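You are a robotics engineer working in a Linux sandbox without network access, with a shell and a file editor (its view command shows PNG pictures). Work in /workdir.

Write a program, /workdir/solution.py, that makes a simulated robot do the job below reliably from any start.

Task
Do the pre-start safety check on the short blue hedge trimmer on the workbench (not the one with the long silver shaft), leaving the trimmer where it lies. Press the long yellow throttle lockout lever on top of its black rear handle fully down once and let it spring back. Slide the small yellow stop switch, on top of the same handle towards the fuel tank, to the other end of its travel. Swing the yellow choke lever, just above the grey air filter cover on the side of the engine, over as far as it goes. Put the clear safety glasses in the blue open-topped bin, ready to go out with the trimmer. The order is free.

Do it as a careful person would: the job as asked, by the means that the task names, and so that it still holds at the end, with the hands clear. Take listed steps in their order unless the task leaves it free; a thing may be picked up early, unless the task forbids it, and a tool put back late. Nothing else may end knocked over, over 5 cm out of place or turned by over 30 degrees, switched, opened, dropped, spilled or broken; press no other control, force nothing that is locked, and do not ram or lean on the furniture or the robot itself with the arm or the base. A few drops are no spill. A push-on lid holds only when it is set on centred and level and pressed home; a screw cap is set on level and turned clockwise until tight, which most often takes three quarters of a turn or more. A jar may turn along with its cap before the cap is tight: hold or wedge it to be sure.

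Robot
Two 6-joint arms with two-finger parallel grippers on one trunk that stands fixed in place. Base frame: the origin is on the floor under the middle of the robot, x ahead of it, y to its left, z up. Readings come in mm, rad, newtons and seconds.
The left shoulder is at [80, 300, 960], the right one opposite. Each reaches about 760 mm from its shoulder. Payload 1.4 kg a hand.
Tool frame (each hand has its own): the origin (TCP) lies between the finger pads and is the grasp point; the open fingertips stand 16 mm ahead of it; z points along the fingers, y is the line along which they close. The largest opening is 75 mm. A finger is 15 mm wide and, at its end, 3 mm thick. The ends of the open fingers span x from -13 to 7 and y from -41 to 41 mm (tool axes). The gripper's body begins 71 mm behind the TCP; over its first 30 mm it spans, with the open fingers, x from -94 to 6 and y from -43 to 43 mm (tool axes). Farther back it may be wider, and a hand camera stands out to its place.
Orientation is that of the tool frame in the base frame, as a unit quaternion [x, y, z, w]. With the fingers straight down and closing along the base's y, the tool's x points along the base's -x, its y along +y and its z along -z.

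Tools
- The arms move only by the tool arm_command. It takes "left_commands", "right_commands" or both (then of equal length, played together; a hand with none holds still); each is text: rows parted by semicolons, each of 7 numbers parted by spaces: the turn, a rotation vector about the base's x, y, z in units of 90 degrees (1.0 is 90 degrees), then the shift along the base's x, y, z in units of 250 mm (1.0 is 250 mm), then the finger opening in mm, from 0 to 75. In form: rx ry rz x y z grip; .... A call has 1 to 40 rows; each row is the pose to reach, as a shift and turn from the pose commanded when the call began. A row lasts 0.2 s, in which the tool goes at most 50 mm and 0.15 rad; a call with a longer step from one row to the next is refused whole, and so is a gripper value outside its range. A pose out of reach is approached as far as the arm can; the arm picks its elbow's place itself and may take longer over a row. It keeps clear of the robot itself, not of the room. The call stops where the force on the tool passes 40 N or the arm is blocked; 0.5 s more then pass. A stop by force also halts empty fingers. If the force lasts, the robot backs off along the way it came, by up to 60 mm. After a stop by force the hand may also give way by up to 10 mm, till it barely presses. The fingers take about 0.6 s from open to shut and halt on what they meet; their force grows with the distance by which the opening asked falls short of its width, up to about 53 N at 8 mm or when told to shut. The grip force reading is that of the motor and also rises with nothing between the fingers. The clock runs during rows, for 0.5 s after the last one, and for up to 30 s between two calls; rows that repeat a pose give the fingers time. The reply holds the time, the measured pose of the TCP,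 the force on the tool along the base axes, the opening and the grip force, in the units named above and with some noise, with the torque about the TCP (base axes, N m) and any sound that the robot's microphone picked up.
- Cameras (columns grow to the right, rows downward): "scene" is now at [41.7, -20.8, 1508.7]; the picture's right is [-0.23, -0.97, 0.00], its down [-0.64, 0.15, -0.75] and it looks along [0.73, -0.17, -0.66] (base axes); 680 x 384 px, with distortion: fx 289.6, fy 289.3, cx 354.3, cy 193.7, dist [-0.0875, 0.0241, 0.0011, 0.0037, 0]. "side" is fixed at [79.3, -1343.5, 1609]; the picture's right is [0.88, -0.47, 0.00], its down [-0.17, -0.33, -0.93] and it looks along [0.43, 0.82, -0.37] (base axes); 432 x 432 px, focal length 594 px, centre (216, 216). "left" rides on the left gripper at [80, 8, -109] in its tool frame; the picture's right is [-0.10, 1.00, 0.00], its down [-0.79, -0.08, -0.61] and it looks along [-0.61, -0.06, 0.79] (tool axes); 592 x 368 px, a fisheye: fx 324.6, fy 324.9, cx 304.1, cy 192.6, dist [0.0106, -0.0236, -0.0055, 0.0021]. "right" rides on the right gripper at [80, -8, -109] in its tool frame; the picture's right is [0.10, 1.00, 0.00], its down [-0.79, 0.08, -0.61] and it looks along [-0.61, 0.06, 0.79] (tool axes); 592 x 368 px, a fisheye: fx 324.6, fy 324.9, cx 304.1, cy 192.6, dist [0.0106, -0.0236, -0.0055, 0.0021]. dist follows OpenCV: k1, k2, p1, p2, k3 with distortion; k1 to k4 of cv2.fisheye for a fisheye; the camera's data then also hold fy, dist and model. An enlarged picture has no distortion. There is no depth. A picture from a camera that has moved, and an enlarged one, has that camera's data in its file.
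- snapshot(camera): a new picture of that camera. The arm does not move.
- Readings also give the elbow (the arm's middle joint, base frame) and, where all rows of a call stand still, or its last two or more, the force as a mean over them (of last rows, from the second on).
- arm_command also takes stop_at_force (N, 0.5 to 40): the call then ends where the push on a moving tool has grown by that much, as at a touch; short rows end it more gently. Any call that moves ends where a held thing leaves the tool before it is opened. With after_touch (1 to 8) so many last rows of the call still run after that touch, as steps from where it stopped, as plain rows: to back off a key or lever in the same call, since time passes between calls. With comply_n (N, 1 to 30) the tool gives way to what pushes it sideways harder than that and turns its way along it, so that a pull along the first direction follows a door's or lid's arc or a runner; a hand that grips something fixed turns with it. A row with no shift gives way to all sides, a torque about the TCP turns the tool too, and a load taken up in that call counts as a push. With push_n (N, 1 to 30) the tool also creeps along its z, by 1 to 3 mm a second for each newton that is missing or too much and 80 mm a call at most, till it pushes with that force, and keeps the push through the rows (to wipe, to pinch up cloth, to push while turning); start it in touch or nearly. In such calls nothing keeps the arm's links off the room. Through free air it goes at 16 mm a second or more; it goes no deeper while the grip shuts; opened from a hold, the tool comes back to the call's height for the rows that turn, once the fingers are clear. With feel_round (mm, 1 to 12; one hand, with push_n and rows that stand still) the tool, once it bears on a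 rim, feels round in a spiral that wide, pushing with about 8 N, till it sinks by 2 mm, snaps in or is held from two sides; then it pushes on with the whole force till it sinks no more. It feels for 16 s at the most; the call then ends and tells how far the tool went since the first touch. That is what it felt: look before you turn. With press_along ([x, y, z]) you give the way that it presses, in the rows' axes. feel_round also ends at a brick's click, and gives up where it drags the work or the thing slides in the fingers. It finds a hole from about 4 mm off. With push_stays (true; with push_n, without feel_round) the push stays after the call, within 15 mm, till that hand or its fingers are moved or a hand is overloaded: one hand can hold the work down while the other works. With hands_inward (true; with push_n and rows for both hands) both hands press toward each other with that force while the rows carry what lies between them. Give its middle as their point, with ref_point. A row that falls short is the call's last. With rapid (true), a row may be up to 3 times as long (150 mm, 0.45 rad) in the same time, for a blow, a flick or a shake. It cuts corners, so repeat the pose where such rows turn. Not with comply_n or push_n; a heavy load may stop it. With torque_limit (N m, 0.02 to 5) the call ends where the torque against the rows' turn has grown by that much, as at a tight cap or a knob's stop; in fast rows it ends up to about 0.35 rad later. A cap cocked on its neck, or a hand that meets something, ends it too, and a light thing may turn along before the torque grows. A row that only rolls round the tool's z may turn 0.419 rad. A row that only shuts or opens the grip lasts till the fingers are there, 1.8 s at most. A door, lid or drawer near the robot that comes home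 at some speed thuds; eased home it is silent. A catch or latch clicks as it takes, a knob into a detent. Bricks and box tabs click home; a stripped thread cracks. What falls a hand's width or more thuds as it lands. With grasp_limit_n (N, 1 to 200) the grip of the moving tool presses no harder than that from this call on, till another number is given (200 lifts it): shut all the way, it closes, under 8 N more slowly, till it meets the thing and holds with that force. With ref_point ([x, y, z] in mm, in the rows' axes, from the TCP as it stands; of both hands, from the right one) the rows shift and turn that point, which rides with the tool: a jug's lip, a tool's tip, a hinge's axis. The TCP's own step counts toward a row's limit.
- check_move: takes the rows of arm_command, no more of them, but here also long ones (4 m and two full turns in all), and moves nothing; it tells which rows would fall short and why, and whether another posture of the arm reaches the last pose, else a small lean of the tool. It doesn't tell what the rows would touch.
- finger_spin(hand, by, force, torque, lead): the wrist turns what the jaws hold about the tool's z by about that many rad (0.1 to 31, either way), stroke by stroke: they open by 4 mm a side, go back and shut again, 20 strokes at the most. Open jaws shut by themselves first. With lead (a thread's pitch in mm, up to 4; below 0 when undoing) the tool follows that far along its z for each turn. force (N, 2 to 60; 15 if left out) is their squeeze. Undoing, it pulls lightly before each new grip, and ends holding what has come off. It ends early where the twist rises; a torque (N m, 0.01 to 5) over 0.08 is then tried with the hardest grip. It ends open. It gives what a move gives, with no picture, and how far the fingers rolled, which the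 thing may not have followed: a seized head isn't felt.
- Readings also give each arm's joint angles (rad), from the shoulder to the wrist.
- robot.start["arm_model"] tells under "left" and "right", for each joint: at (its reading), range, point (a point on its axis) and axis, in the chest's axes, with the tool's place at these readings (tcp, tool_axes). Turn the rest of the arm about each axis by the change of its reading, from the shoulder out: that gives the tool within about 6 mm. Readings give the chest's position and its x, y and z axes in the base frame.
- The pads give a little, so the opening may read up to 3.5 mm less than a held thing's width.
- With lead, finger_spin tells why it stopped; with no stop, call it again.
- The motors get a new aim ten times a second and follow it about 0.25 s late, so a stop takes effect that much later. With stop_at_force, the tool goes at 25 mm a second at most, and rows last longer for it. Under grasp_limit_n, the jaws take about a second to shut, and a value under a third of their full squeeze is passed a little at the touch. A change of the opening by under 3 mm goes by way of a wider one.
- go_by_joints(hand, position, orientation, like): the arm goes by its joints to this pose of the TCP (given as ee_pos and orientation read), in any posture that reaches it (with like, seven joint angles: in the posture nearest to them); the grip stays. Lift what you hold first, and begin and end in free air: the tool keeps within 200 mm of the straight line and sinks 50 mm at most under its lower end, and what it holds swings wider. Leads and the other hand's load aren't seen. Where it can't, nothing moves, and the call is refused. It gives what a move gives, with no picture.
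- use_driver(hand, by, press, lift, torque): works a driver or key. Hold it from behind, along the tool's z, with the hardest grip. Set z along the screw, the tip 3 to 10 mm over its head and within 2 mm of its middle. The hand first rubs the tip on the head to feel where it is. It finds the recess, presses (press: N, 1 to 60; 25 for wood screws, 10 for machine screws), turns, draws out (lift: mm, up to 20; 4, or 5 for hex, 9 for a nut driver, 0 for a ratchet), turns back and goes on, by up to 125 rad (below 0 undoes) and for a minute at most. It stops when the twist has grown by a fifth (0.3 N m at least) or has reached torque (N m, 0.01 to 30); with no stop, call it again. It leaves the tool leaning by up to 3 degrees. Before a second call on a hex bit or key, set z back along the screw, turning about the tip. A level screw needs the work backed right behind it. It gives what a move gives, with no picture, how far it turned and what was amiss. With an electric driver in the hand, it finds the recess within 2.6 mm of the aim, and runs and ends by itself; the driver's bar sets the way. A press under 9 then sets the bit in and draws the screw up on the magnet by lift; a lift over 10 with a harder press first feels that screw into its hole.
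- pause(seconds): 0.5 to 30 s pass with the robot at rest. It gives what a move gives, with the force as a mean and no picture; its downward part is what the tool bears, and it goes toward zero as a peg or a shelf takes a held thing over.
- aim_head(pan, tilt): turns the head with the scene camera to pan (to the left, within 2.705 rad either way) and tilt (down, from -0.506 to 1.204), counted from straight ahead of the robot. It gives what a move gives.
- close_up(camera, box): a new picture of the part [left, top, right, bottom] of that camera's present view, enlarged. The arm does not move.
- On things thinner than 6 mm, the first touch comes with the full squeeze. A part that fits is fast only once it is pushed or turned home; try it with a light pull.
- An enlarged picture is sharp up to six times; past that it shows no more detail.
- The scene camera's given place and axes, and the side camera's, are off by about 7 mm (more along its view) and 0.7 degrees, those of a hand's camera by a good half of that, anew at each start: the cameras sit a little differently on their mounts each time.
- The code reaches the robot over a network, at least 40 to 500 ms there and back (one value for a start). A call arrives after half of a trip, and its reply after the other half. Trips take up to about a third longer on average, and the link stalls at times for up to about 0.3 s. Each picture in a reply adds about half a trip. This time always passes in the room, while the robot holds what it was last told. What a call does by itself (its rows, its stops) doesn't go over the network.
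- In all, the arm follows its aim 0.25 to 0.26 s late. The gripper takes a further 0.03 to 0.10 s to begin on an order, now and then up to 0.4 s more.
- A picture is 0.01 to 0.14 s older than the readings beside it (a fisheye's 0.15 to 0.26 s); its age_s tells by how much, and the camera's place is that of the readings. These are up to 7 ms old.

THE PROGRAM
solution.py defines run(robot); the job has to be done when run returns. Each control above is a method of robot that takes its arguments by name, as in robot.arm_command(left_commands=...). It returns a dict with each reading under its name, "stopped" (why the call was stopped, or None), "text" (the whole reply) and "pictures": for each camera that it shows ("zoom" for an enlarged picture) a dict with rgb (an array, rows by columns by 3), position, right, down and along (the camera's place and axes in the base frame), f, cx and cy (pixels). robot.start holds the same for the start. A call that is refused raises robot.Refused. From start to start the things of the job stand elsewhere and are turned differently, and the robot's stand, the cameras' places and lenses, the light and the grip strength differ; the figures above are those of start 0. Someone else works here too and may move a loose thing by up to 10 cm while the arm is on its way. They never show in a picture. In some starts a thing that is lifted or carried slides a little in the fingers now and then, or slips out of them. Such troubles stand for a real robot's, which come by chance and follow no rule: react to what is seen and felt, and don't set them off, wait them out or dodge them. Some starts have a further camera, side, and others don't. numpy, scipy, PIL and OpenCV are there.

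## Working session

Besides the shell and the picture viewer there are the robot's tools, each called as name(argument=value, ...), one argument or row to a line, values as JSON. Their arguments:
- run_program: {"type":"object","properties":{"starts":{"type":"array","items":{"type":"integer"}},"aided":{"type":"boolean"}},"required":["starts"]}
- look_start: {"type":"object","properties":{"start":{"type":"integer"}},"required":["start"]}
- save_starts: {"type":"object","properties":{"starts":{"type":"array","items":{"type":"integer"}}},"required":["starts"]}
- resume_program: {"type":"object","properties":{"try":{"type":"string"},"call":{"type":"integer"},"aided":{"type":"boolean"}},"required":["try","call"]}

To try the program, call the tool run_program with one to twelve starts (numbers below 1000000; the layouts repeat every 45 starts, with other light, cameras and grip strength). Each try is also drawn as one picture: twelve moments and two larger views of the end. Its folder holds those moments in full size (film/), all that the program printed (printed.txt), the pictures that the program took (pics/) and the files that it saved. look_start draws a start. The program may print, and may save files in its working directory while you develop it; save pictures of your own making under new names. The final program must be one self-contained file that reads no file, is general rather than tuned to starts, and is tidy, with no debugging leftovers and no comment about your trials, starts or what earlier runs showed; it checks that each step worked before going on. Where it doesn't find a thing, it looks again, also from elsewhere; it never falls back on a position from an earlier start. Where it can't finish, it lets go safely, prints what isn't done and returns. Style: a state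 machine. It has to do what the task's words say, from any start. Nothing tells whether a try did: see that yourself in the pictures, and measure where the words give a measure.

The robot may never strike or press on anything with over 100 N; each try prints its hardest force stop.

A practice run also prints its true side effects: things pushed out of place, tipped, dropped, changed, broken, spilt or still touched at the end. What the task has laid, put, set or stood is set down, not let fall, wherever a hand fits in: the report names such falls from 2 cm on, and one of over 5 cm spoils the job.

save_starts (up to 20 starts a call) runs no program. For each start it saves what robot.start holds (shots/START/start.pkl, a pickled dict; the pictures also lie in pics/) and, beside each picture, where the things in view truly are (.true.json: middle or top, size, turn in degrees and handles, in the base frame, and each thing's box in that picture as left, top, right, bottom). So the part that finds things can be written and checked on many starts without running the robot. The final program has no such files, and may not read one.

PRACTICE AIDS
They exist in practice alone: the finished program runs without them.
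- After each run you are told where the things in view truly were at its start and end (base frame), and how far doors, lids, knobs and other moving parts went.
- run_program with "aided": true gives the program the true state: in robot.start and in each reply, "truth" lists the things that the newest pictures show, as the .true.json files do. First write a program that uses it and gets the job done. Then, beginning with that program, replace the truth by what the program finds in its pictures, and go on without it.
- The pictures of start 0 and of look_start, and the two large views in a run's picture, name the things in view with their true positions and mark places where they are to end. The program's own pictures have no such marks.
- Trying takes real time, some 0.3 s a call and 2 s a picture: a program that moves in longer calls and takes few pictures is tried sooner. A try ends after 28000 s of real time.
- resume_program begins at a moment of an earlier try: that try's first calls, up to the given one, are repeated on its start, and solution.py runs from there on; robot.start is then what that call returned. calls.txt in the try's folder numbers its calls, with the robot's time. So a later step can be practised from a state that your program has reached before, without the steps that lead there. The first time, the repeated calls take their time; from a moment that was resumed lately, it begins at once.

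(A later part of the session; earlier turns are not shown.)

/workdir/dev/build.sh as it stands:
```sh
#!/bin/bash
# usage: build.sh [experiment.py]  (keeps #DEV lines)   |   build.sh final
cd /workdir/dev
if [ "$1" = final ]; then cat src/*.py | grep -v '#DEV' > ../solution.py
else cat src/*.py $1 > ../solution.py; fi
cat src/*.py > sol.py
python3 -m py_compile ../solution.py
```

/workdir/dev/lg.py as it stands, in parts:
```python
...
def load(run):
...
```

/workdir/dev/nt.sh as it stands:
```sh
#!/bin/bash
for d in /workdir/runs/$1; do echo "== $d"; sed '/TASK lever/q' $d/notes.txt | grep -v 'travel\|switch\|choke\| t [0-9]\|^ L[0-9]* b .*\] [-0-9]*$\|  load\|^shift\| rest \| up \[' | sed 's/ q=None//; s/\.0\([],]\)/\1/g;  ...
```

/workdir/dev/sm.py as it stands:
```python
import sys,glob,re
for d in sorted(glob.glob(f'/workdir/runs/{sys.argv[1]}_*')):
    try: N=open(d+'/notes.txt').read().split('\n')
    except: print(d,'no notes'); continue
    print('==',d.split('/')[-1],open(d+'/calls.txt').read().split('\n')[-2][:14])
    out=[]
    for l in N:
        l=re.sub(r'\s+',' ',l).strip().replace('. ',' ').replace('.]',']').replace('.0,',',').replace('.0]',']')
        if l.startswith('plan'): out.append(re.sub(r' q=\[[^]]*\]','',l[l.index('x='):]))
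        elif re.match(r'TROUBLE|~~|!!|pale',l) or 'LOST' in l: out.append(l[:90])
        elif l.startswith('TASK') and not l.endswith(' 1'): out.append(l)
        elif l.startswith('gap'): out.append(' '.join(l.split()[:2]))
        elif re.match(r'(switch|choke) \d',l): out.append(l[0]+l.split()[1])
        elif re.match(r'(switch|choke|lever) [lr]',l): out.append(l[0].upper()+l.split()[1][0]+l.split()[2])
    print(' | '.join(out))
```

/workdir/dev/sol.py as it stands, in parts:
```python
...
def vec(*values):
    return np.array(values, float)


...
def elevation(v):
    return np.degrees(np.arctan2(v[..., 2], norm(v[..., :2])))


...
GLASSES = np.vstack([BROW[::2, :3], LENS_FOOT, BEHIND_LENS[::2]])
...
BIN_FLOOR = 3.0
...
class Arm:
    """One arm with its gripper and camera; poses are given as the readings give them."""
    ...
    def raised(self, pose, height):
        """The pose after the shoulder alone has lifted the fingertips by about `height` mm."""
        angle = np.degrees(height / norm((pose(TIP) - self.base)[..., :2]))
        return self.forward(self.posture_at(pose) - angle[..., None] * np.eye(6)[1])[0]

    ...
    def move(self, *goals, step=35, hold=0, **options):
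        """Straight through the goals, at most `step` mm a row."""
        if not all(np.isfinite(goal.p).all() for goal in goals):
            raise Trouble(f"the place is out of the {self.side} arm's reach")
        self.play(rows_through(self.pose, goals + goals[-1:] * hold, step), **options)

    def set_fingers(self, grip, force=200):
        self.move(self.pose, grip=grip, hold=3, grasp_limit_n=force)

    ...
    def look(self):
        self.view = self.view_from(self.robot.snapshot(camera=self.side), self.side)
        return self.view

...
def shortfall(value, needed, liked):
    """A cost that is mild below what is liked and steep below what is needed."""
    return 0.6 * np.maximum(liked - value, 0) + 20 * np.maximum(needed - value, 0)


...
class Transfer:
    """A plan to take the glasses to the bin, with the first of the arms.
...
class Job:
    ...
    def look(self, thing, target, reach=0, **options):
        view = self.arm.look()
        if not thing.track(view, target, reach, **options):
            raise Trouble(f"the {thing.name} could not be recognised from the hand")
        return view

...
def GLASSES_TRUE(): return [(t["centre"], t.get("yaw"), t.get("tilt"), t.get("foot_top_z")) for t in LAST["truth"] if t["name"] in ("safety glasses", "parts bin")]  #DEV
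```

```bash
cd /workdir/dev; python3 sm.py 043 | cut -c1-420; ./nt.sh 043_start256 75; echo; ./nt.sh 043_start249 90
```

```text
== 043_start246 117 182.9 s cl
s0.00 | c0.00 | x=4 dip=78 fwd=-2 lean=10 -> fall=-0 low=2 tilt=8 roll=8 clear=15 | gap 3.8 | gap 0.1 | pale 1153 1.0 | Lr0 | gap 34.5 | Sr0 | gap 17.9 | s1.12 | Cr0 | s1.00 | c1.00
== 043_start247 134 220.7 s cl
s0.00 | c0.00 | x=16 dip=66 fwd=15 lean=10 -> fall=-1 low=2 tilt=10 roll=-10 clear=14 | L5 g 0.19 LOST j=19/1 tip=[ 24 -20 58] gap=26 | TROUBLE the glasses could not be recognised from the hand | s0.00 | c0.00 | TASK glasses 2 | x=4 dip=84 fwd=-3 lean=10 -> fall=0 low=2 tilt=14 roll=14 clear=12 | gap 3.9 | gap 0.8 | pale 1479 0.8 | Lr0 | gap 35.4 | Sl0 | gap 18.0 | s1.07 | Cl0 | s0.97 | c1.00
== 043_start248 145 284.6 s cl
s0.05 | c0.02 | x=-1 dip=54 fwd=5 lean=10 -> fall=60 low=42 tilt=38 roll=-18 clear=2 | gap 3.9 | gap 0.0 | s0.00 | c0.00 | TASK glasses 2 | x=-46 dip=80 fwd=33 lean=20 -> fall=40 low=7 tilt=61 roll=19 clear=1 | gap 4.1 | L20 b 0.00/0.00 LOST j=0/0 tip=[ 46 22 280] gap=4 | L23 b 0.49/0.23 LOST j=1/1 tip=[ 38 10 232] gap=4 | gap 0.0 | pale 1033 0.71 | Ll0 | gap 35.2 | Sl0 | gap 18.3 | s0.97 | Cl0 | s0.97 | c1.02
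== 043_start249 156 311.5 s cl
s0.05 | c0.00 | x=-18 dip=54 fwd=17 lean=0 -> fall=53 low=32 tilt=35 roll=10 clear=2 | gap 4.1 | gap 0.1 | s0.00 | c0.00 | TASK glasses 2 | x=-47 dip=75 fwd=34 lean=10 -> fall=37 low=7 tilt=55 roll=15 clear=1 | gap 4.2 | L22 b 0.00/0.00 LOST j=0/0 tip=[ -8 57 278] gap=4 | L29 b 0.00/0.00 LOST j=0/0 tip=[ -1 29 273] gap=4 | L32 b 0.00/0.00 LOST j=0/0 tip=[ 7 28 237] gap=4 | L36 b 0.45/0.00 LOST j=28/0 tip=[ 5 56 147] 
== 043_start250 119 185.2 s cl
s0.00 | c0.00 | x=27 dip=73 fwd=22 lean=10 -> fall=12 low=1 tilt=20 roll=-8 clear=3 | gap 4.2 | gap 0.2 | pale 1331 1.0 | Ll0 | gap 35.0 | Sl0 | gap 18.2 | s1.05 | Cl0 | s1.00 | c1.00
== 043_start251 131 178.0 s cl
s0.02 | c0.12 | x=-1 dip=60 fwd=3 lean=10 -> fall=-0 low=2 tilt=8 roll=-8 clear=11 | gap 3.7 | gap 0.2 | pale 1504 1.0 | Lr0 | gap 34.8 | Sl0 | gap 18.6 | s0.95 | Cl0 | s1.00 | c0.97
== 043_start252 126 195.5 s cl
s0.02 | c0.02 | x=2 dip=66 fwd=2 lean=10 -> fall=-1 low=2 tilt=7 roll=7 clear=17 | L5 g 0.45 LOST j=24/1 tip=[ -7 -11 62] gap=26 | TROUBLE the glasses could not be recognised from the hand | s0.00 | c0.02 | TASK glasses 2 | x=-2 dip=66 fwd=2 lean=10 -> fall=-0 low=2 tilt=7 roll=-7 clear=17 | gap 4.3 | gap 0.0 | pale 1126 1.0 | Ll0 | gap 34.9 | Sl0 | gap 18.1 | s1.05 | Cl0 | s1.05 | c1.00
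== 043_start253 131 181.3 s cl
s0.05 | c0.00 | x=46 dip=85 fwd=32 lean=20 -> fall=31 low=3 tilt=58 roll=-6 clear=2 | L5 g 0.16 LOST j=9/1 tip=[ 47 -22 43] gap=26 | TROUBLE the glasses could not be recognised from the hand | s0.05 | c0.00 | TASK glasses 2 | x=46 dip=85 fwd=32 lean=20 -> fall=35 low=10 tilt=55 roll=-3 clear=1 | gap 4.3 | L18 b 0.33/0.00 LOST j=20/0 tip=[ 40 64 264] gap=4 | gap 0.0 | pale 148 0.4 | Ll0 | gap 35.2 | Sl0 | gap 18.3 | s
== 043_start256 457 1113.0 s c
s0.00 | c0.02 | x=46 dip=85 fwd=32 lean=20 -> fall=40 low=10 tilt=58 roll=-12 clear=1 | gap 4.1 | L12 b 0.16/0.00 LOST j=0/0 tip=[ 51 -10 272] gap=4 | L15 b 0.65/0.23 LOST j=24/1 tip=[ 59 -7 234] gap=4 | L20 b 0.99/0.40 LOST j=4/1 tip=[ 11 -8 130] gap=4 | gap 0.0 | pale 0 0.46 | TROUBLE the glasses are not seen in the bin | s0.02 | c0.00 | TASK glasses 2 | L24 g 0.44 rest 0 LOST [ 748 -218 921] 168 | L26 g 0.36 up [-
== 043_start261 172 274.5 s cl
s0.05 | c0.00 | x=-30 dip=56 fwd=-13 lean=20 -> fall=43 low=24 tilt=48 roll=-24 clear=-5 | gap 4.3 | gap 0.0 | s0.00 | c0.00 | TASK glasses 2 | L11 g 0.39 up [ 0.04 -1 -0 ] LOST [899 -23 952] 173 | L13 g 0.30 up [0.03 1 0.02] LOST [ 884 -110 945] -2 | L14 g 0.43 rest -90 LOST [ 857 -184 952] -2 | L16 g 0.28 up [ 0.08 -1 -0.04] LOST [ 896 -184 959] 3 | L18 g 0.42 up [-0.01 -0.09 1 ] LOST [ 724 -282 927] -149 | L20 g 0
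== 043_start263 152 288.8 s cl
s0.07 | c0.00 | L3 g 0.59 up [ 0.01 -0.04 1 ] LOST [ 433 -175 918] -7 | L5 g 0.28 up [-0.06 -0.02 -1 ] LOST [621 5 958] -21 | L6 g 0.43 rest -90 LOST [ 442 -188 950] -11 | L8 g 0.38 up [ 0.01 -0.99 0.11] LOST [604 -71 945] 167 | L10 g 0.58 up [ 0 -0.03 1 ] LOST [ 433 -175 918] -7 | L11 g 0.41 rest 90 LOST [578 -72 936] -13 | L13 g 0.37 up [-0.02 0.01 -1 ] LOST [ 584 -136 961] 167 | L15 g 0.61 up [ 0 -0.03 1 ] LOST [ 
== 043_start265 127 176.5 s cl
s0.02 | c0.00 | x=18 dip=49 fwd=-5 lean=10 -> fall=-1 low=2 tilt=9 roll=9 clear=15 | gap 4.7 | L13 b 0.85/0.55 LOST j=14/2 tip=[ -25 -167 191] gap=5 | gap 0.0 | pale 1410 1.0 | Ll0 | gap 35.3 | Sl0 | gap 18.2 | s0.95 | Cl0 | s0.97 | c1.02
== /workdir/runs/043_start256
TASK glasses 1|edge -220.0 0.29|direct 77 1718|staged 83 x=-45 dip=90 lean=0 -> fall=38 low=9 tilt=64 roll=9 clear=1 q=[-9 58 30 28 -7 8]|plan 0 77 20 x=46 dip=85 lean=20 q=[-22 44 51 66 -9 49] -> fall=40 low=10 tilt=58 roll=-12 clear=1 q=[-11 59 28 29 11 -8]| L4 g 1.00 j=9/2 tip=[ 46 -24 86]| L5 g 0.94 j=3/1 tip=[ 46 -15 48]| L6 g 0.68 j=2/1 tip=[42 -7 22]|gap 4.1| L7 g held 0.81/0.79 j=6/4 tip=[40 -8 14]| L8 b 0.84/0.84 j=12/3 tip=[148 -19 126]| L9 g held 0.90/0.90 j=2/1 tip=[39 -9 14]|re 57 f37| L10 g held 0.87/0.87 j=4/2 tip=[ 39 -12 17]| L12 b 0.16/0.00 LOST j=0/0 tip=[ 51 -10 272]| L13 g held 0.90/0.90 j=0/0 tip=[ 39 -12 18]| L15 b 0.65/0.23 LOST j=24/1 tip=[ 59 -7 234]| L16 g held 0.67/0.67 j=3/2 tip=[ 39 -13 20]| L18 b 0.86/0.70 j=3/1 tip=[ 22 -7 181]|re 55 f35| L20 b 0.99/0.40 LOST j=4/1 tip=[ 11 -8 130]|release [ 4.8 -1.8 -14.5] 4.1 [ 3.3 -1. 1. ]|[]|gap 0.0| L21 b 0.90/1.00 j=8/2 tip=[107 -93 164]| pale 0 0.46|[]|TROUBLE the glasses are not seen in the bin|TASK glasses 2|edge -220.0 0.21|direct 10000 951|staged 10000 |TROUBLE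 there is no way to take the glasses to the bin|TASK glasses 3|edge -216.0 0.24|direct 10000 908|staged 10000 |TROUBLE there is no way to take the glasses to the bin|TASK glasses 4|edge -220.0 0.2|direct 10000 935|staged 10000 |TROUBLE there is no way to take the glasses to the bin|TASK glasses 5|edge -220.0 0.21|direct 10000 942|staged 10000 |TROUBLE there is no way to take the glasses to the bin|TASK glasses 6|edge -220.0 0.15|direct 10000 1620|staged 10000 |TROUBLE there is no way to take the glasses to the bin|TASK glasses 7|edge -220.0 0.17|direct 10000 1608|staged 10000 |TROUBLE there is no way to take the glasses to the bin|TASK glasses 8|edge -220.0 0.22|direct 10000 939|staged 10000 |TROUBLE there is no way to take the glasses to the bin|TASK lever 1|

== /workdir/runs/043_start249
TASK glasses 1|edge -216.0 0.3|direct 66 1351|staged 60 x=-47 dip=75 lean=0 -> fall=35 low=9 tilt=52 roll=9 clear=3 q=[-16 62 28 20 -12 6]|stage right [ 526. -319. 944.] -113 [ -6. 30. 74. 59. -32. -60.]|plan 0 60 1 x=-18 dip=54 lean=0 q=[20 32 72 53 -28 -48] -> fall=53 low=32 tilt=35 roll=10 clear=2 q=[-14 62 29 19 -14 6]| L4 g 0.91 j=10/3 tip=[ 7 -14 78]| L5 g 0.83 j=4/1 tip=[ -6 -15 47]| L6 g 0.84 j=0/0 tip=[ -9 -19 48]| L7 g 0.83 j=2/1 tip=[-19 -17 17]|gap 4.1| L8 g held 0.79/0.79 j=5/2 tip=[-19 -16 14]|release [-2.1 -2.8 -4.1] 4.2 [0.6 0.2 0.6]|[]|gap 0.1|TASK glasses 2|edge -216.0 0.3|direct 62 1967|plan 0 62 9 x=-47 dip=75 lean=10 q=[7 36 63 60 0 -28] -> fall=37 low=7 tilt=55 roll=15 clear=1 q=[-14 63 28 18 -24 8]| L13 g 0.92 j=7/1 tip=[-46 -22 76]| L14 g 0.91 j=2/1 tip=[-43 -11 49]| L15 g 0.79 j=4/1 tip=[-42 -4 23]| L16 g 0.80 j=3/0 tip=[-41 -4 17]|gap 4.2| L17 g held 0.95/0.95 j=2/5 tip=[-44 -9 16]| L18 b 0.88/0.76 j=7/3 tip=[-144 -60 123]| L19 g held 0.94/0.94 j=1/1 tip=[-44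 -8 17]|re 46 f35| L20 g held 0.85/0.85 j=1/2 tip=[-45 -8 17]| L22 b 0.00/0.00 LOST j=0/0 tip=[ -8 57 278]| L23 g held 0.80/0.80 j=2/1 tip=[-46 -8 16]|renew 55 54 x=-48 dip=80 lean=0 -> fall=38 low=10 tilt=60 roll=11 clear=1 q=[-16 61 29 19 -10 4]| L25 b 0.90/0.85 j=13/6 tip=[-141 -27 138]| L26 g held 0.97/0.97 j=2/3 tip=[-45 -9 17]|re 46 f34| L27 g held 0.83/0.83 j=2/3 tip=[-47 -7 17]| L29 b 0.00/0.00 LOST j=0/0 tip=[ -1 29 273]| L30 g held 0.80/0.80 j=1/0 tip=[-45 -8 17]| L32 b 0.00/0.00 LOST j=0/0 tip=[ 7 28 237]| L34 b 0.78/0.70 j=26/3 tip=[ -1 43 168]|re 245 f42| L36 b 0.45/0.00 LOST j=28/0 tip=[ 5 56 147]|release [ 0.8 1.2 -24.7] 4.2 [-13.6 3.6 -2.6]|[]|gap 13.7|release [ -3.3 0.7 -17. ] 13.6 [-0.5 1. 1.9]|[]|gap 0.1| L37 b 0.85/0.94 j=18/3 tip=[-133 -8 166]| pale 371 0.2|[]|TASK lever 1|
```

View /workdir/runs/043_start256/film.png

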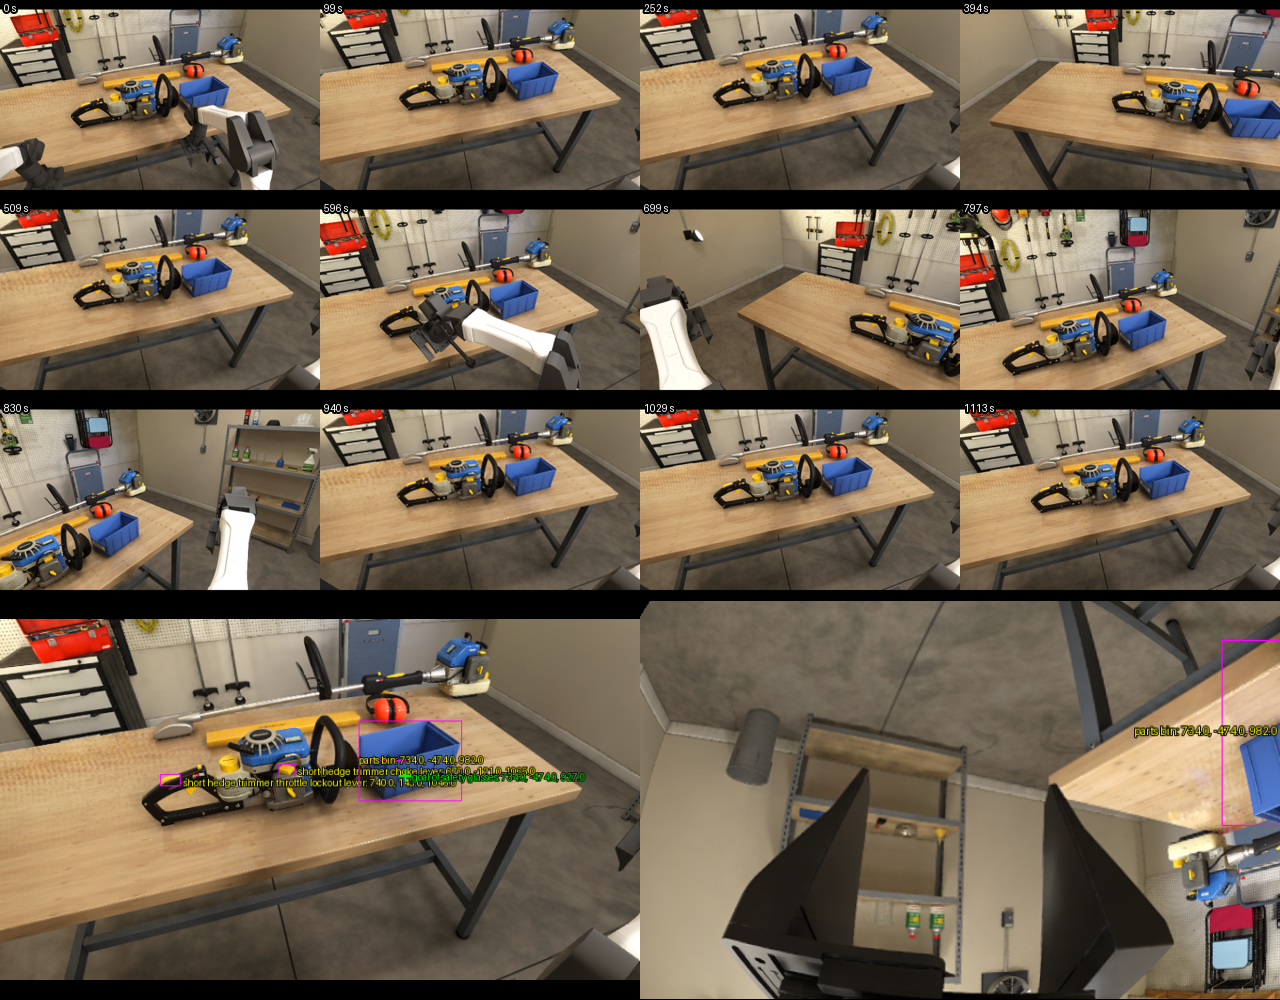

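```bash
cd /workdir/dev; cat lh.py | head -40; sed -n 20,48p ../runs/043_start256/calls.txt | cut -c1-110; ls ../runs/043_start256/pics | sed -n 1,40p | tr '\n' ' '
```

```text
from lg import *
ims=[]; cache={}
for a in sys.argv[1:]:
    run,i=a.split(':'); run=run.replace('_','_start'); L=cache.setdefault(run,None) or load(run); cache[run]=L
    for i in i.split(','):
        im=picture(L[int(i)]); im=cv2.resize(im,(494,307),interpolation=cv2.INTER_AREA); cv2.putText(im,run[9:]+':'+i,(5,20),0,.6,(255,255,0),2); ims.append(im)
sheet(ims,3)
20 49.0 s snapshot
21 50.5 s arm_command
22 50.6 s snapshot
23 53.7 s arm_command
24 55.1 s arm_command
25 55.2 s snapshot
26 58.7 s arm_command
27 58.8 s snapshot
28 63.4 s arm_command
29 64.4 s arm_command
30 64.5 s snapshot
31 64.9 s close_up
32 67.5 s arm_command
33 67.6 s snapshot
34 68.0 s close_up
35 70.5 s arm_command
36 70.6 s snapshot
37 71.0 s close_up
38 73.9 s arm_command
39 73.9 s snapshot
40 74.1 s close_up
41 75.8 s arm_command
42 77.4 s arm_command
43 77.5 s snapshot
44 79.5 s arm_command
45 81.5 s arm_command
46 84.1 s arm_command
47 88.5 s arm_command
48 92.7 s arm_command
000_left.json 000_left.png 000_right.json 000_right.png 000_scene.json 000_scene.png 000_side.json 000_side.png 010_scene.json 010_scene.png 011_zoom.json 011_zoom.png 012_zoom.json 012_zoom.png 013_zoom.json 013_zoom.png 014_zoom.json 014_zoom.png 017_scene.json 017_scene.png 020_zoom.json 020_zoom.png 023_right.json 023_right.png 025_right.json 025_right.png 027_right.json 027_right.png 031_right.json 031_right.png 033_right.json 033_right.png 038_right.json 038_right.png 039_zoom.json 039_zoom.png 041_right.json 041_right.png 042_zoom.json 042_zoom.png 
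```

run_program(
  starts=[256],
  aided=true,
)

```text
start 256: the program ran to its end; ended at 180 s after 116 calls; force stops 0; side effects: none; picture: runs/044_start256/film.png
truly, at the start (base frame, mm): short hedge trimmer throttle lockout lever middle [740.0, 143.0, 1046.0], turned to -0.0 degrees (shut 0.0, open 9.0); short hedge trimmer stop switch middle [740.0, 84.0, 1065.0], slid to -0.0 (shut 0.0, open 11.0); short hedge trimmer choke lever middle [678.0, -128.0, 1065.0], turned to 0.0 degrees (shut 0.0, open 45.0); safety glasses middle [557.0, -389.0, 941.0], turned -103.0 degrees; parts bin middle [734.0, -474.0, 982.0], turned -173.0 degrees; safety glasses right temple middle [579.0, -399.0, 947.0], turned to -0.0 degrees (shut 0.0, open 88.0); safety glasses left temple middle [588.0, -392.0, 947.0], turned to -0.0 degrees (shut 0.0, open 88.0); short hedge trimmer filter cover knob middle [636.0, -122.0, 1023.0], turned to 0.0 degrees (shut 0.0, open 90.0); short hedge trimmer air filter cover middle [651.0, -122.0, 1024.0], turned to 0.0 degrees (shut 0.0, open 100.0); short hedge trimmer spark plug boot middle [705.0, -197.0, 1036.0], turned to -0.0 degrees (shut 0.0, open 38.0); short hedge trimmer primer bulb middle [682.0, -69.0, 995.0], slid to -0.0 (shut 0.0, open 6.0); short hedge trimmer throttle trigger middle [740.0, 105.0, 1012.0], turned to -0.0 degrees (shut 0.0, open 22.0); short hedge trimmer middle [742.0, -41.0, 1024.0], turned -90.0 degrees
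truly, at the end (base frame, mm): short hedge trimmer throttle lockout lever middle [740.0, 143.0, 1046.0], turned to -0.0 degrees (shut 0.0, open 9.0); short hedge trimmer stop switch middle [740.0, 73.0, 1067.0], slid to 11.0 (shut 0.0, open 11.0); short hedge trimmer choke lever middle [670.0, -121.0, 1065.0], turned to 45.0 degrees (shut 0.0, open 45.0); safety glasses middle [757.0, -466.0, 945.0], turned -76.0 degrees; parts bin middle [734.0, -474.0, 982.0], turned -173.0 degrees
truly, parts that move: short hedge trimmer throttle lockout lever turns from 0 (shut) to 9 (open) degrees: -0 at the start, -0 to 9 on the way, -0 at the end; short hedge trimmer stop switch slides from 0 (shut) to 11 (open) mm: -0 at the start, -0 to 11 on the way, 11 at the end; short hedge trimmer choke lever turns from 0 (shut) to 45 (open) degrees: 0 at the start, 0 to 45 on the way, 45 at the end; safety glasses right temple turns from 0 (shut) to 88 (open) degrees: -0 at the start, -0 to 0.2 on the way, -0 at the end; safety glasses left temple turns from 0 (shut) to 88 (open) degrees: -0 at the start, -0 to 0.2 on the way, -0 at the end; short hedge trimmer filter cover knob turns from 0 (shut) to 90 (open) degrees: 0 at the start, 0 to 0 on the way, 0 at the end; short hedge trimmer air filter cover turns from 0 (shut) to 100 (open) degrees: 0 at the start, 0 to 0 on the way, 0 at the end; short hedge trimmer spark plug boot turns from 0 (shut) to 38 (open) degrees: -0 at the start, -0 to -0 on the way, -0 at the end
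The whole job is done.
```

```bash
cd /workdir/dev; sed '/TASK lever/q' ../runs/044_start256/notes.txt | grep -v travel | sed -n '/^plan/,$p' | sed 's/  */ /g' | cut -c1-190; ls ../runs/043_start256/pics | grep png | sed -n 20,30p | tr '\n' ' '; ls ../runs/044_start256/pics | grep png | sed -n 20,30p | tr '\n' ' '
```

```text
plan 0 77 20 x=46 dip=85 fwd=32 lean=20 q=[-22, 44, 51, 66, -9, 49] -> fall=40 low=10 tilt=59 roll=-13 clear=1 q=[-11, 58, 30, 27, 12, -8]
shift right [1.9 3.1 5.8]
 L4 g 1.00 j=10/2 tip=[ 46 -26 83] gap=26
 L5 g 0.97 j=3/1 tip=[ 46 -15 50] gap=26
 L6 g 0.67 j=3/1 tip=[40 -6 20] gap=26
gap 4.2
 load 4.2 [([557.0, -388.0, 1001.0], -104.0, 26, [964.0, 1037.0]), ([734.0, -474.0, 982.0], -173.0, 0, [920.0, 1045.0])]
 L7 g held 0.80/0.80 j=1/6 tip=[41 -9 19] gap=4
 L8 b 0.83/0.83 j=10/2 tip=[147 -17 125] gap=4
 load 4.1 [([567.0, -443.0, 1028.0], -47.0, 44, [966.0, 1090.0]), ([734.0, -474.0, 982.0], -173.0, 0, [920.0, 1045.0])]
 L9 g held 0.86/0.86 j=3/5 tip=[42 -6 17] gap=4
replan 48 x=46 dip=88 fwd=33 lean=0 q=None -> fall=33 low=3 tilt=61 roll=-13 clear=1 q=[-10, 59, 31, 23, 14, -9]
 load 4.1 [([706.0, -440.0, 1162.0], -91.0, 77, [1085.0, 1238.0]), ([734.0, -474.0, 982.0], -173.0, 0, [920.0, 1045.0])]
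 L10 g held 0.84/0.84 j=5/2 tip=[42 -9 21] gap=4
 L11 b watch 0.94/0.76 d=4 False [ 747 -480 920] -174
 L12 b 0.00/0.00 LOST j=0/0 tip=[ 30 -8 279] gap=4
 load 4.1 [([716.0, -441.0, 1109.0], -83.0, 73, [1033.0, 1186.0]), ([734.0, -474.0, 982.0], -173.0, 0, [920.0, 1045.0])]
 L13 g held 0.87/0.87 j=1/1 tip=[ 42 -10 22] gap=4
 L14 b watch 0.92/0.65 d=4 False [ 747 -480 920] -174
 L15 b 0.49/0.33 LOST j=4/0 tip=[ 17 -6 222] gap=4
 load 4.1 [([728.0, -444.0, 1061.0], -76.0, 68, [984.0, 1137.0]), ([734.0, -474.0, 982.0], -173.0, 0, [920.0, 1045.0])]
 L16 b watch 0.90/0.63 d=4 False [ 746 -480 920] -174
 L17 b 0.87/0.67 j=9/1 tip=[ -3 -5 176] gap=4
replan 43 x=45 dip=86 fwd=32 lean=0 q=None -> fall=31 low=2 tilt=61 roll=-11 clear=2 q=[-11, 59, 29, 25, 10, -9]
 load 4.1 [([732.0, -441.0, 1013.0], -69.0, 64, [937.0, 1089.0]), ([734.0, -474.0, 982.0], -173.0, 0, [920.0, 1045.0])]
 L18 b watch 0.86/0.60 d=6 False [ 747 -481 920] -174
 L19 b 0.99/0.43 LOST j=7/1 tip=[ -8 4 126] gap=4
release [-3.1 -0.3 -7.4] 4.1 [-11.8 2.2 -2.2]
[([737.0, -442.0, 978.0], -65.0, 61, [903.0, 1053.0]), ([734.0, -474.0, 982.0], -173.0, 0, [920.0, 1045.0])]
gap 0.0
 L20 b 0.83/0.86 j=19/1 tip=[ 101 -135 179] gap=75
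 pale 956 0.66
[([757.0, -466.0, 945.0], -76.0, 0, [924.0, 967.0]), ([734.0, -474.0, 982.0], -173.0, 0, [920.0, 1045.0])]
TASK lever 1
042_zoom.png 045_right.png 046_zoom.png 048_right.png 049_zoom.png 053_right.png 061_right.png 065_scene.png 066_zoom.png 067_zoom.png 068_zoom.png 044_zoom.png 047_right.png 048_zoom.png 050_right.png 051_zoom.png 055_right.png 063_right.png 067_zoom.png 070_left.png 072_left.png 075_left.png 
```

```bash
cd /workdir/dev; python3 - <<'E'
import cv2,numpy as np
A='../runs/043_start256/pics/';B='../runs/044_start256/pics/'
f=[A+'048_right.png',A+'053_right.png',A+'061_right.png',B+'050_right.png',B+'055_right.png',B+'063_right.png']
im=[cv2.imread(x) for x in f]
cv2.imwrite('v.png',np.vstack([np.hstack(im[:3]),np.hstack(im[3:])]))
z=[cv2.resize(cv2.imread(x),(680,384)) for x in (A+'049_zoom.png',B+'051_zoom.png')]
cv2.imwrite('v2.png',np.hstack(z))
E
```

```text
(no output)
```

View /workdir/dev/v.png

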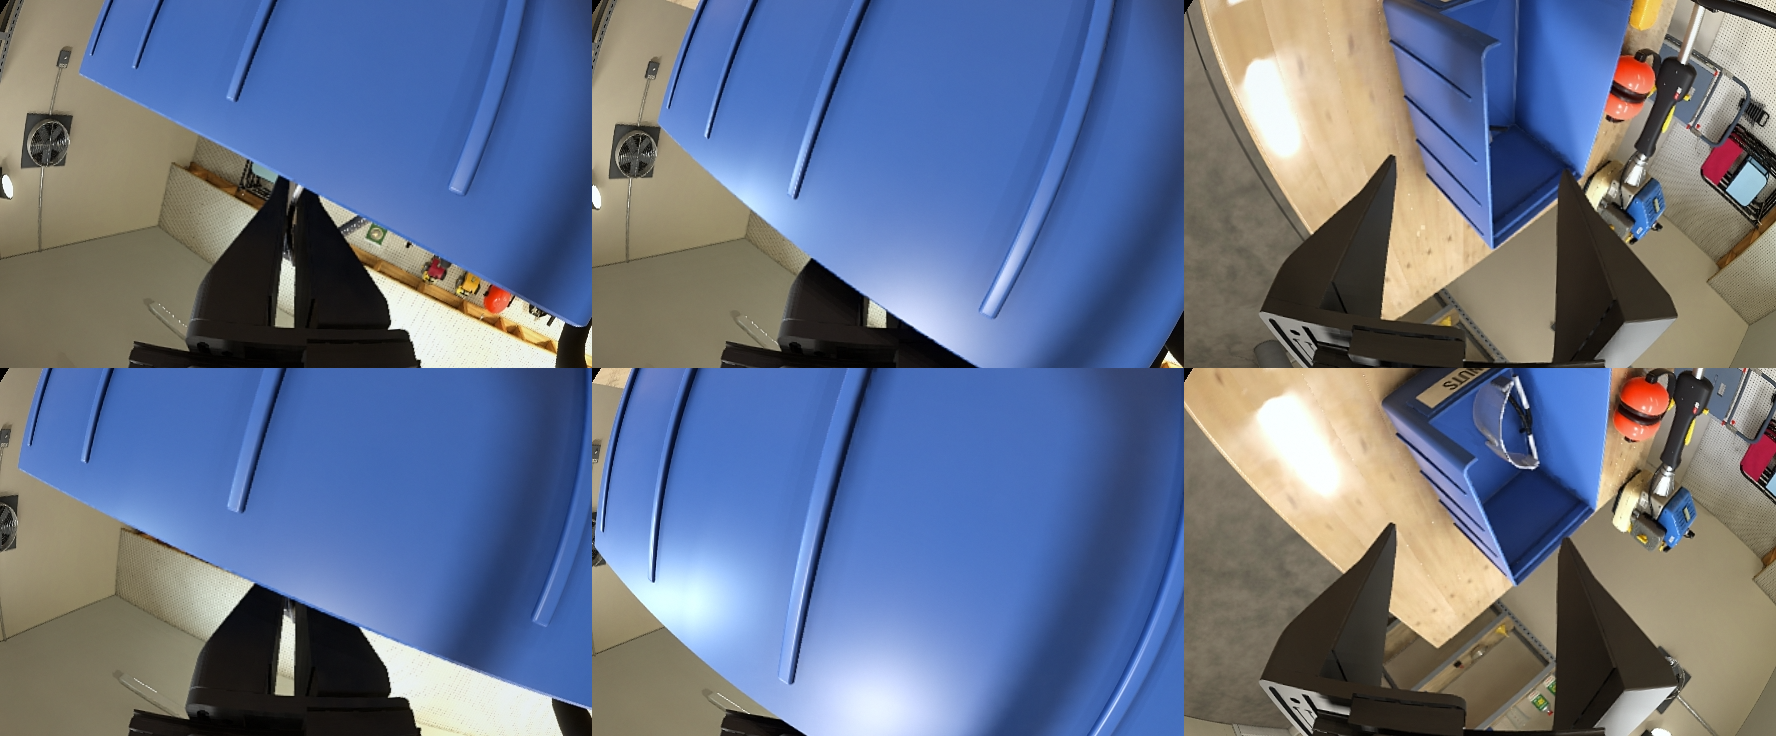

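View /workdir/dev/v2.png

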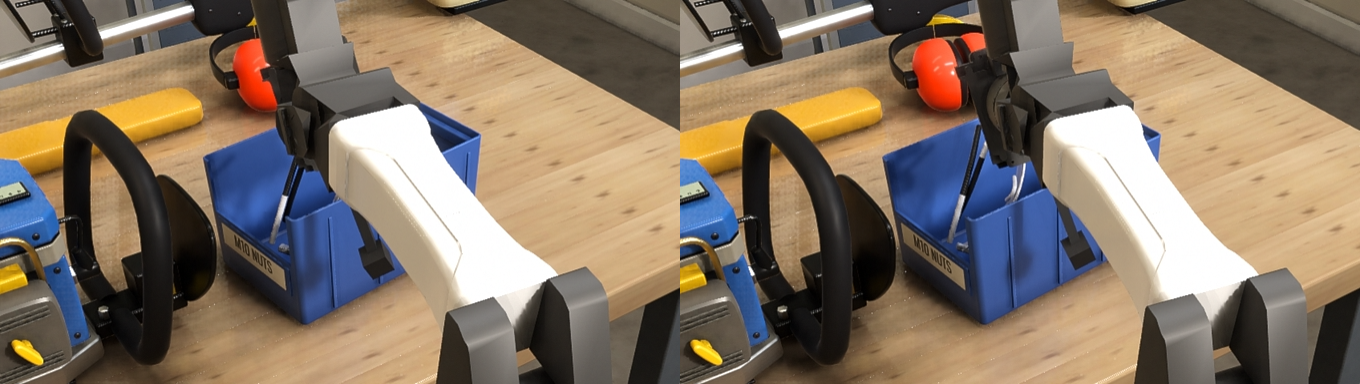

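```bash
cd /workdir/dev; sed -n 40,48p ../runs/044_start256/calls.txt; cat > xf.py <<'E'
def run(robot):
    a = Arm(robot, "right"); a.camera_shift = np.zeros(3); a.grip = 0
    a.move(a.raised(a.pose, np.array(HH)), step=8, hold=2)
    a.look(); print("before", a.pose.p.round(), GLASSES_TRUE())
    a.set_fingers(26)
    a.look(); print("after", GLASSES_TRUE())
    a.move(a.raised(a.pose, np.array(48.0)), step=10)
    a.move(a.raised(a.pose, np.array(100.0)), step=10)
E
(cat xf.py; echo "HH = 12.0") > xf1.py; ./build.sh xf1.py
```

```text
40 74.2 s arm_command
41 74.3 s snapshot
42 74.4 s close_up
43 76.2 s arm_command
44 78.2 s arm_command
45 78.3 s snapshot
46 80.7 s arm_command
47 82.5 s arm_command
48 85.1 s arm_command
```

resume_program(
  try="044_start256",
  call=45,
  aided=true,
)

```text
start 256: the program ran to its end; ended at 86 s after 6 calls; force stops 0; side effects: trimmer lockout was not taken as far as it goes; trimmer choke was not taken as far as it goes; picture: runs/045_start256/film.png
truly, at the start (base frame, mm): short hedge trimmer throttle lockout lever middle [740.0, 143.0, 1046.0], turned to -0.0 degrees (shut 0.0, open 9.0); short hedge trimmer stop switch middle [740.0, 84.0, 1065.0], slid to -0.0 (shut 0.0, open 11.0); short hedge trimmer choke lever middle [678.0, -128.0, 1065.0], turned to 0.0 degrees (shut 0.0, open 45.0); safety glasses middle [557.0, -389.0, 941.0], turned -103.0 degrees; parts bin middle [734.0, -474.0, 982.0], turned -173.0 degrees; safety glasses right temple middle [579.0, -399.0, 947.0], turned to -0.0 degrees (shut 0.0, open 88.0); safety glasses left temple middle [588.0, -392.0, 947.0], turned to -0.0 degrees (shut 0.0, open 88.0); short hedge trimmer filter cover knob middle [636.0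, -122.0, 1023.0], turned to 0.0 degrees (shut 0.0, open 90.0); short hedge trimmer air filter cover middle [651.0, -122.0, 1024.0], turned to 0.0 degrees (shut 0.0, open 100.0); short hedge trimmer spark plug boot middle [705.0, -197.0, 1036.0], turned to -0.0 degrees (shut 0.0, open 38.0); short hedge trimmer primer bulb middle [682.0, -69.0, 995.0], slid to -0.0 (shut 0.0, open 6.0); short hedge trimmer throttle trigger middle [740.0, 105.0, 1012.0], turned to -0.0 degrees (shut 0.0, open 22.0); short hedge trimmer middle [742.0, -41.0, 1024.0], turned -90.0 degrees
truly, at the end (base frame, mm): short hedge trimmer throttle lockout lever middle [740.0, 143.0, 1046.0], turned to -0.0 degrees (shut 0.0, open 9.0); short hedge trimmer stop switch middle [740.0, 84.0, 1065.0], slid to -0.0 (shut 0.0, open 11.0); short hedge trimmer choke lever middle [678.0, -128.0, 1065.0], turned to 0.0 degrees (shut 0.0, open 45.0); safety glasses middle [752.0, -476.0, 945.0], turned -102.0 degrees; parts bin middle [734.0, -474.0, 982.0], turned -173.0 degrees; safety glasses right temple middle [774.0, -485.0, 951.0], turned to -0.0 degrees (shut 0.0, open 88.0); safety glasses left temple middle [783.0, -478.0, 951.0], turned to -0.0 degrees (shut 0.0, open 88.0); short hedge trimmer spark plug boot middle [705.0, -197.0, 1036.0], turned to -0.0 degrees (shut 0.0, open 38.0); short hedge trimmer air filter cover middle [651.0, -122.0, 1024.0], turned to 0.0 degrees (shut 0.0, open 100.0); short hedge trimmer filter cover knob middle [636.0, -122.0, 1023.0], turned to 0.0 degrees (shut 0.0, open 90.0); short hedge trimmer middle [742.0, -41.0, 1024.0], turned -90.0 degrees; short hedge trimmer primer bulb middle [682.0, -69.0, 995.0], slid to -0.0 (shut 0.0, open 6.0); short hedge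 trimmer starter handle middle [695.0, -32.0, 1123.0], slid to -0.0 (shut 0.0, open 450.0); ear defender cup middle [1085.0, -555.0, 961.0], turned to -0.0 degrees (shut 0.0, open 55.0); ear defenders middle [1107.0, -635.0, 961.0], turned -104.0 degrees
truly, parts that move: short hedge trimmer throttle lockout lever turns from 0 (shut) to 9 (open) degrees: -0 at the start, -0 to -0 on the way, -0 at the end; short hedge trimmer stop switch slides from 0 (shut) to 11 (open) mm: -0 at the start, -0 to -0 on the way, -0 at the end; short hedge trimmer choke lever turns from 0 (shut) to 45 (open) degrees: 0 at the start, 0 to 0 on the way, 0 at the end; safety glasses right temple turns from 0 (shut) to 88 (open) degrees: -0 at the start, -0 to 0.2 on the way, -0 at the end; safety glasses left temple turns from 0 (shut) to 88 (open) degrees: -0 at the start, -0 to 0.2 on the way, -0 at the end; short hedge trimmer filter cover knob turns from 0 (shut) to 90 (open) degrees: 0 at the start, 0 to 0 on the way, 0 at the end; short hedge trimmer air filter cover turns from 0 (shut) to 100 (open) degrees: 0 at the start, 0 to 0 on the way, 0 at the end; short hedge trimmer spark plug boot turns from 0 (shut) to 38 (open) degrees: -0 at the start, -0 to -0 on the way, -0 at the end
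before [ 732. -469. 1028.] [([736.0, -442.0, 978.0], -65.0, 60, [903.0, 1053.0]), ([734.0, -474.0, 982.0], -173.0, 0, [920.0, 1045.0])]
after [([752.0, -476.0, 945.0], -102.0, 0, [924.0, 967.0]), ([734.0, -474.0, 982.0], -173.0, 0, [920.0, 1045.0])]
```

```bash
cd /workdir/dev; (cat xf.py; echo "HH = 26.0") > xf1.py; ./build.sh xf1.py
```

```text
(no output)
```

resume_program(
  try="044_start256",
  call=45,
  aided=true,
)

```text
start 256: the program ran to its end; ended at 86 s after 6 calls; force stops 0; side effects: trimmer lockout was not taken as far as it goes; trimmer choke was not taken as far as it goes; safety glasses was let fall 4 cm into its place; picture: runs/046_start256/film.png
truly, at the start (base frame, mm): short hedge trimmer throttle lockout lever middle [740.0, 143.0, 1046.0], turned to -0.0 degrees (shut 0.0, open 9.0); short hedge trimmer stop switch middle [740.0, 84.0, 1065.0], slid to -0.0 (shut 0.0, open 11.0); short hedge trimmer choke lever middle [678.0, -128.0, 1065.0], turned to 0.0 degrees (shut 0.0, open 45.0); safety glasses middle [557.0, -389.0, 941.0], turned -103.0 degrees; parts bin middle [734.0, -474.0, 982.0], turned -173.0 degrees; safety glasses right temple middle [579.0, -399.0, 947.0], turned to -0.0 degrees (shut 0.0, open 88.0); safety glasses left temple middle [588.0, -392.0, 947.0], turned to -0.0 degrees (shut 0.0, open 88.0); short hedge trimmer filter cover knob middle [636.0, -122.0, 1023.0], turned to 0.0 degrees (shut 0.0, open 90.0); short hedge trimmer air filter cover middle [651.0, -122.0, 1024.0], turned to 0.0 degrees (shut 0.0, open 100.0); short hedge trimmer spark plug boot middle [705.0, -197.0, 1036.0], turned to -0.0 degrees (shut 0.0, open 38.0); short hedge trimmer primer bulb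 middle [682.0, -69.0, 995.0], slid to -0.0 (shut 0.0, open 6.0); short hedge trimmer throttle trigger middle [740.0, 105.0, 1012.0], turned to -0.0 degrees (shut 0.0, open 22.0); short hedge trimmer middle [742.0, -41.0, 1024.0], turned -90.0 degrees
truly, at the end (base frame, mm): short hedge trimmer throttle lockout lever middle [740.0, 143.0, 1046.0], turned to -0.0 degrees (shut 0.0, open 9.0); short hedge trimmer stop switch middle [740.0, 84.0, 1065.0], slid to -0.0 (shut 0.0, open 11.0); short hedge trimmer choke lever middle [678.0, -128.0, 1065.0], turned to 0.0 degrees (shut 0.0, open 45.0); safety glasses middle [758.0, -476.0, 944.0], turned -58.0 degrees; parts bin middle [734.0, -474.0, 982.0], turned -173.0 degrees; safety glasses left temple middle [750.0, -474.0, 975.0], turned to -0.0 degrees (shut 0.0, open 88.0); safety glasses right temple middle [755.0, -482.0, 969.0], turned to -0.0 degrees (shut 0.0, open 88.0); short hedge trimmer spark plug boot middle [705.0, -197.0, 1036.0], turned to -0.0 degrees (shut 0.0, open 38.0); short hedge trimmer air filter cover middle [651.0, -122.0, 1024.0], turned to 0.0 degrees (shut 0.0, open 100.0); short hedge trimmer filter cover knob middle [636.0, -122.0, 1023.0], turned to 0.0 degrees (shut 0.0, open 90.0); short hedge trimmer middle [742.0, -41.0, 1024.0], turned -90.0 degrees; short hedge trimmer starter handle middle [695.0, -32.0, 1123.0], slid to -0.0 (shut 0.0, open 450.0); ear defender cup middle [1085.0, -555.0, 961.0], turned to -0.0 degrees (shut 0.0, open 55.0)
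truly, parts that move: short hedge trimmer throttle lockout lever turns from 0 (shut) to 9 (open) degrees: -0 at the start, -0 to -0 on the way, -0 at the end; short hedge trimmer stop switch slides from 0 (shut) to 11 (open) mm: -0 at the start, -0 to -0 on the way, -0 at the end; short hedge trimmer choke lever turns from 0 (shut) to 45 (open) degrees: 0 at the start, 0 to 0 on the way, 0 at the end; safety glasses right temple turns from 0 (shut) to 88 (open) degrees: -0 at the start, -0 to -0 on the way, -0 at the end; safety glasses left temple turns from 0 (shut) to 88 (open) degrees: -0 at the start, -0 to -0 on the way, -0 at the end; short hedge trimmer filter cover knob turns from 0 (shut) to 90 (open) degrees: 0 at the start, 0 to 0 on the way, 0 at the end; short hedge trimmer air filter cover turns from 0 (shut) to 100 (open) degrees: 0 at the start, 0 to 0 on the way, 0 at the end; short hedge trimmer spark plug boot turns from 0 (shut) to 38 (open) degrees: -0 at the start, -0 to -0 on the way, -0 at the end
before [ 729. -468. 1037.] [([734.0, -441.0, 986.0], -66.0, 61, [911.0, 1061.0]), ([734.0, -474.0, 982.0], -173.0, 0, [920.0, 1045.0])]
after [([757.0, -475.0, 946.0], -58.0, 90, [916.0, 976.0]), ([734.0, -474.0, 982.0], -173.0, 0, [920.0, 1045.0])]
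```

```bash
cd /workdir/dev; cat xg.py; cat pl1.py; cat plc.py; cat > xv.py <<'E'
def _lc(self, hands, load):
    points = hands(load(GLASSES))
    low = points[..., 2].min(-1) - BIN_FLOOR
    inside = (vec(70, 110) - np.abs(points[..., :2]).max(-2)).min(-1)
    return np.abs(np.abs(elevation((hands.R @ load.R)[..., 0])) - 80) * 2 + 3 * np.abs(low + 3) + shortfall(inside, 5, 20)
Transfer.load_cost = _lc
E
cat xg.py xv.py > xv1.py; ./build.sh xv1.py
```

```text
Job.TASKS = {"glasses": "glasses"}
_init = Job.__init__
def __init__(self, robot):
    _init(self, robot); self.tries.update(lever=9, switch=9, choke=9); self.done["lever"] = True
Job.__init__ = __init__
from pl0 import tr,Rb,tp,time,sys
from sol import *
import os
rest=int(os.environ.get('REST',0))
for a in sys.argv[1:] or map(str,range(45)):
    s,*g=map(int,a.split(','))
    t0=time.time(); T=tr.truth(s); r=Rb(); r.start=tr.start(s); o,R,yaw=tr.frame(T); P=Pose(R,o); G=tp(T['safety glasses']); B=tp(T['parts bin'])
    if g: G=Pose(turn('z',g[2]),[*g[:2],920])
    G=resting(rest,G.p).turned(G.R,G.p); arms=[Arm(r,'right'),Arm(r,'left')]; room=[BENCH,(P,TRIMMER_BOXES),(B,BIN_BOXES)]
    print(a,end=' ')
    try: Transfer(arms,room,G,B,free_spots(bench_edge(View(r.start['pictures']['scene']),P),room,G),[])
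    except Trouble as e: print(e)
    if sys.argv[1:]: print(round(time.time()-t0,1))
import re,sys
def rd(f):
    out={};cur=None
    for l in open(f):
        m=re.match(r'([\d,-]+) edge',l)
        if m: cur=m[1]; out[cur]=''; st=None; S=False
        if l.startswith('staged'): st=re.findall(r'fall=(-?\d+)',l)
        if l.startswith('stage '): out[cur]+='S'+l.split()[1][0]+' '; S=True
        if l.startswith('plan'):
            v=re.findall(r'(?:x|lean|fall)=(-?\d+)',l)
            out[cur]+='/'.join(l.split()[2:4])+f' x{v[0]} l{v[1]} f{st[0] if S else v[2]}'
        if 'no way' in l: out[cur]+='999/ none'
    return out
R=[rd(f) for f in sys.argv[2:]]
print(' | '.join(f"{k}: "+' > '.join(r[k] for r in R) for k in R[0] if int(re.search(r'(\d+)/',R[-1][k])[1])>int(sys.argv[1])))
```

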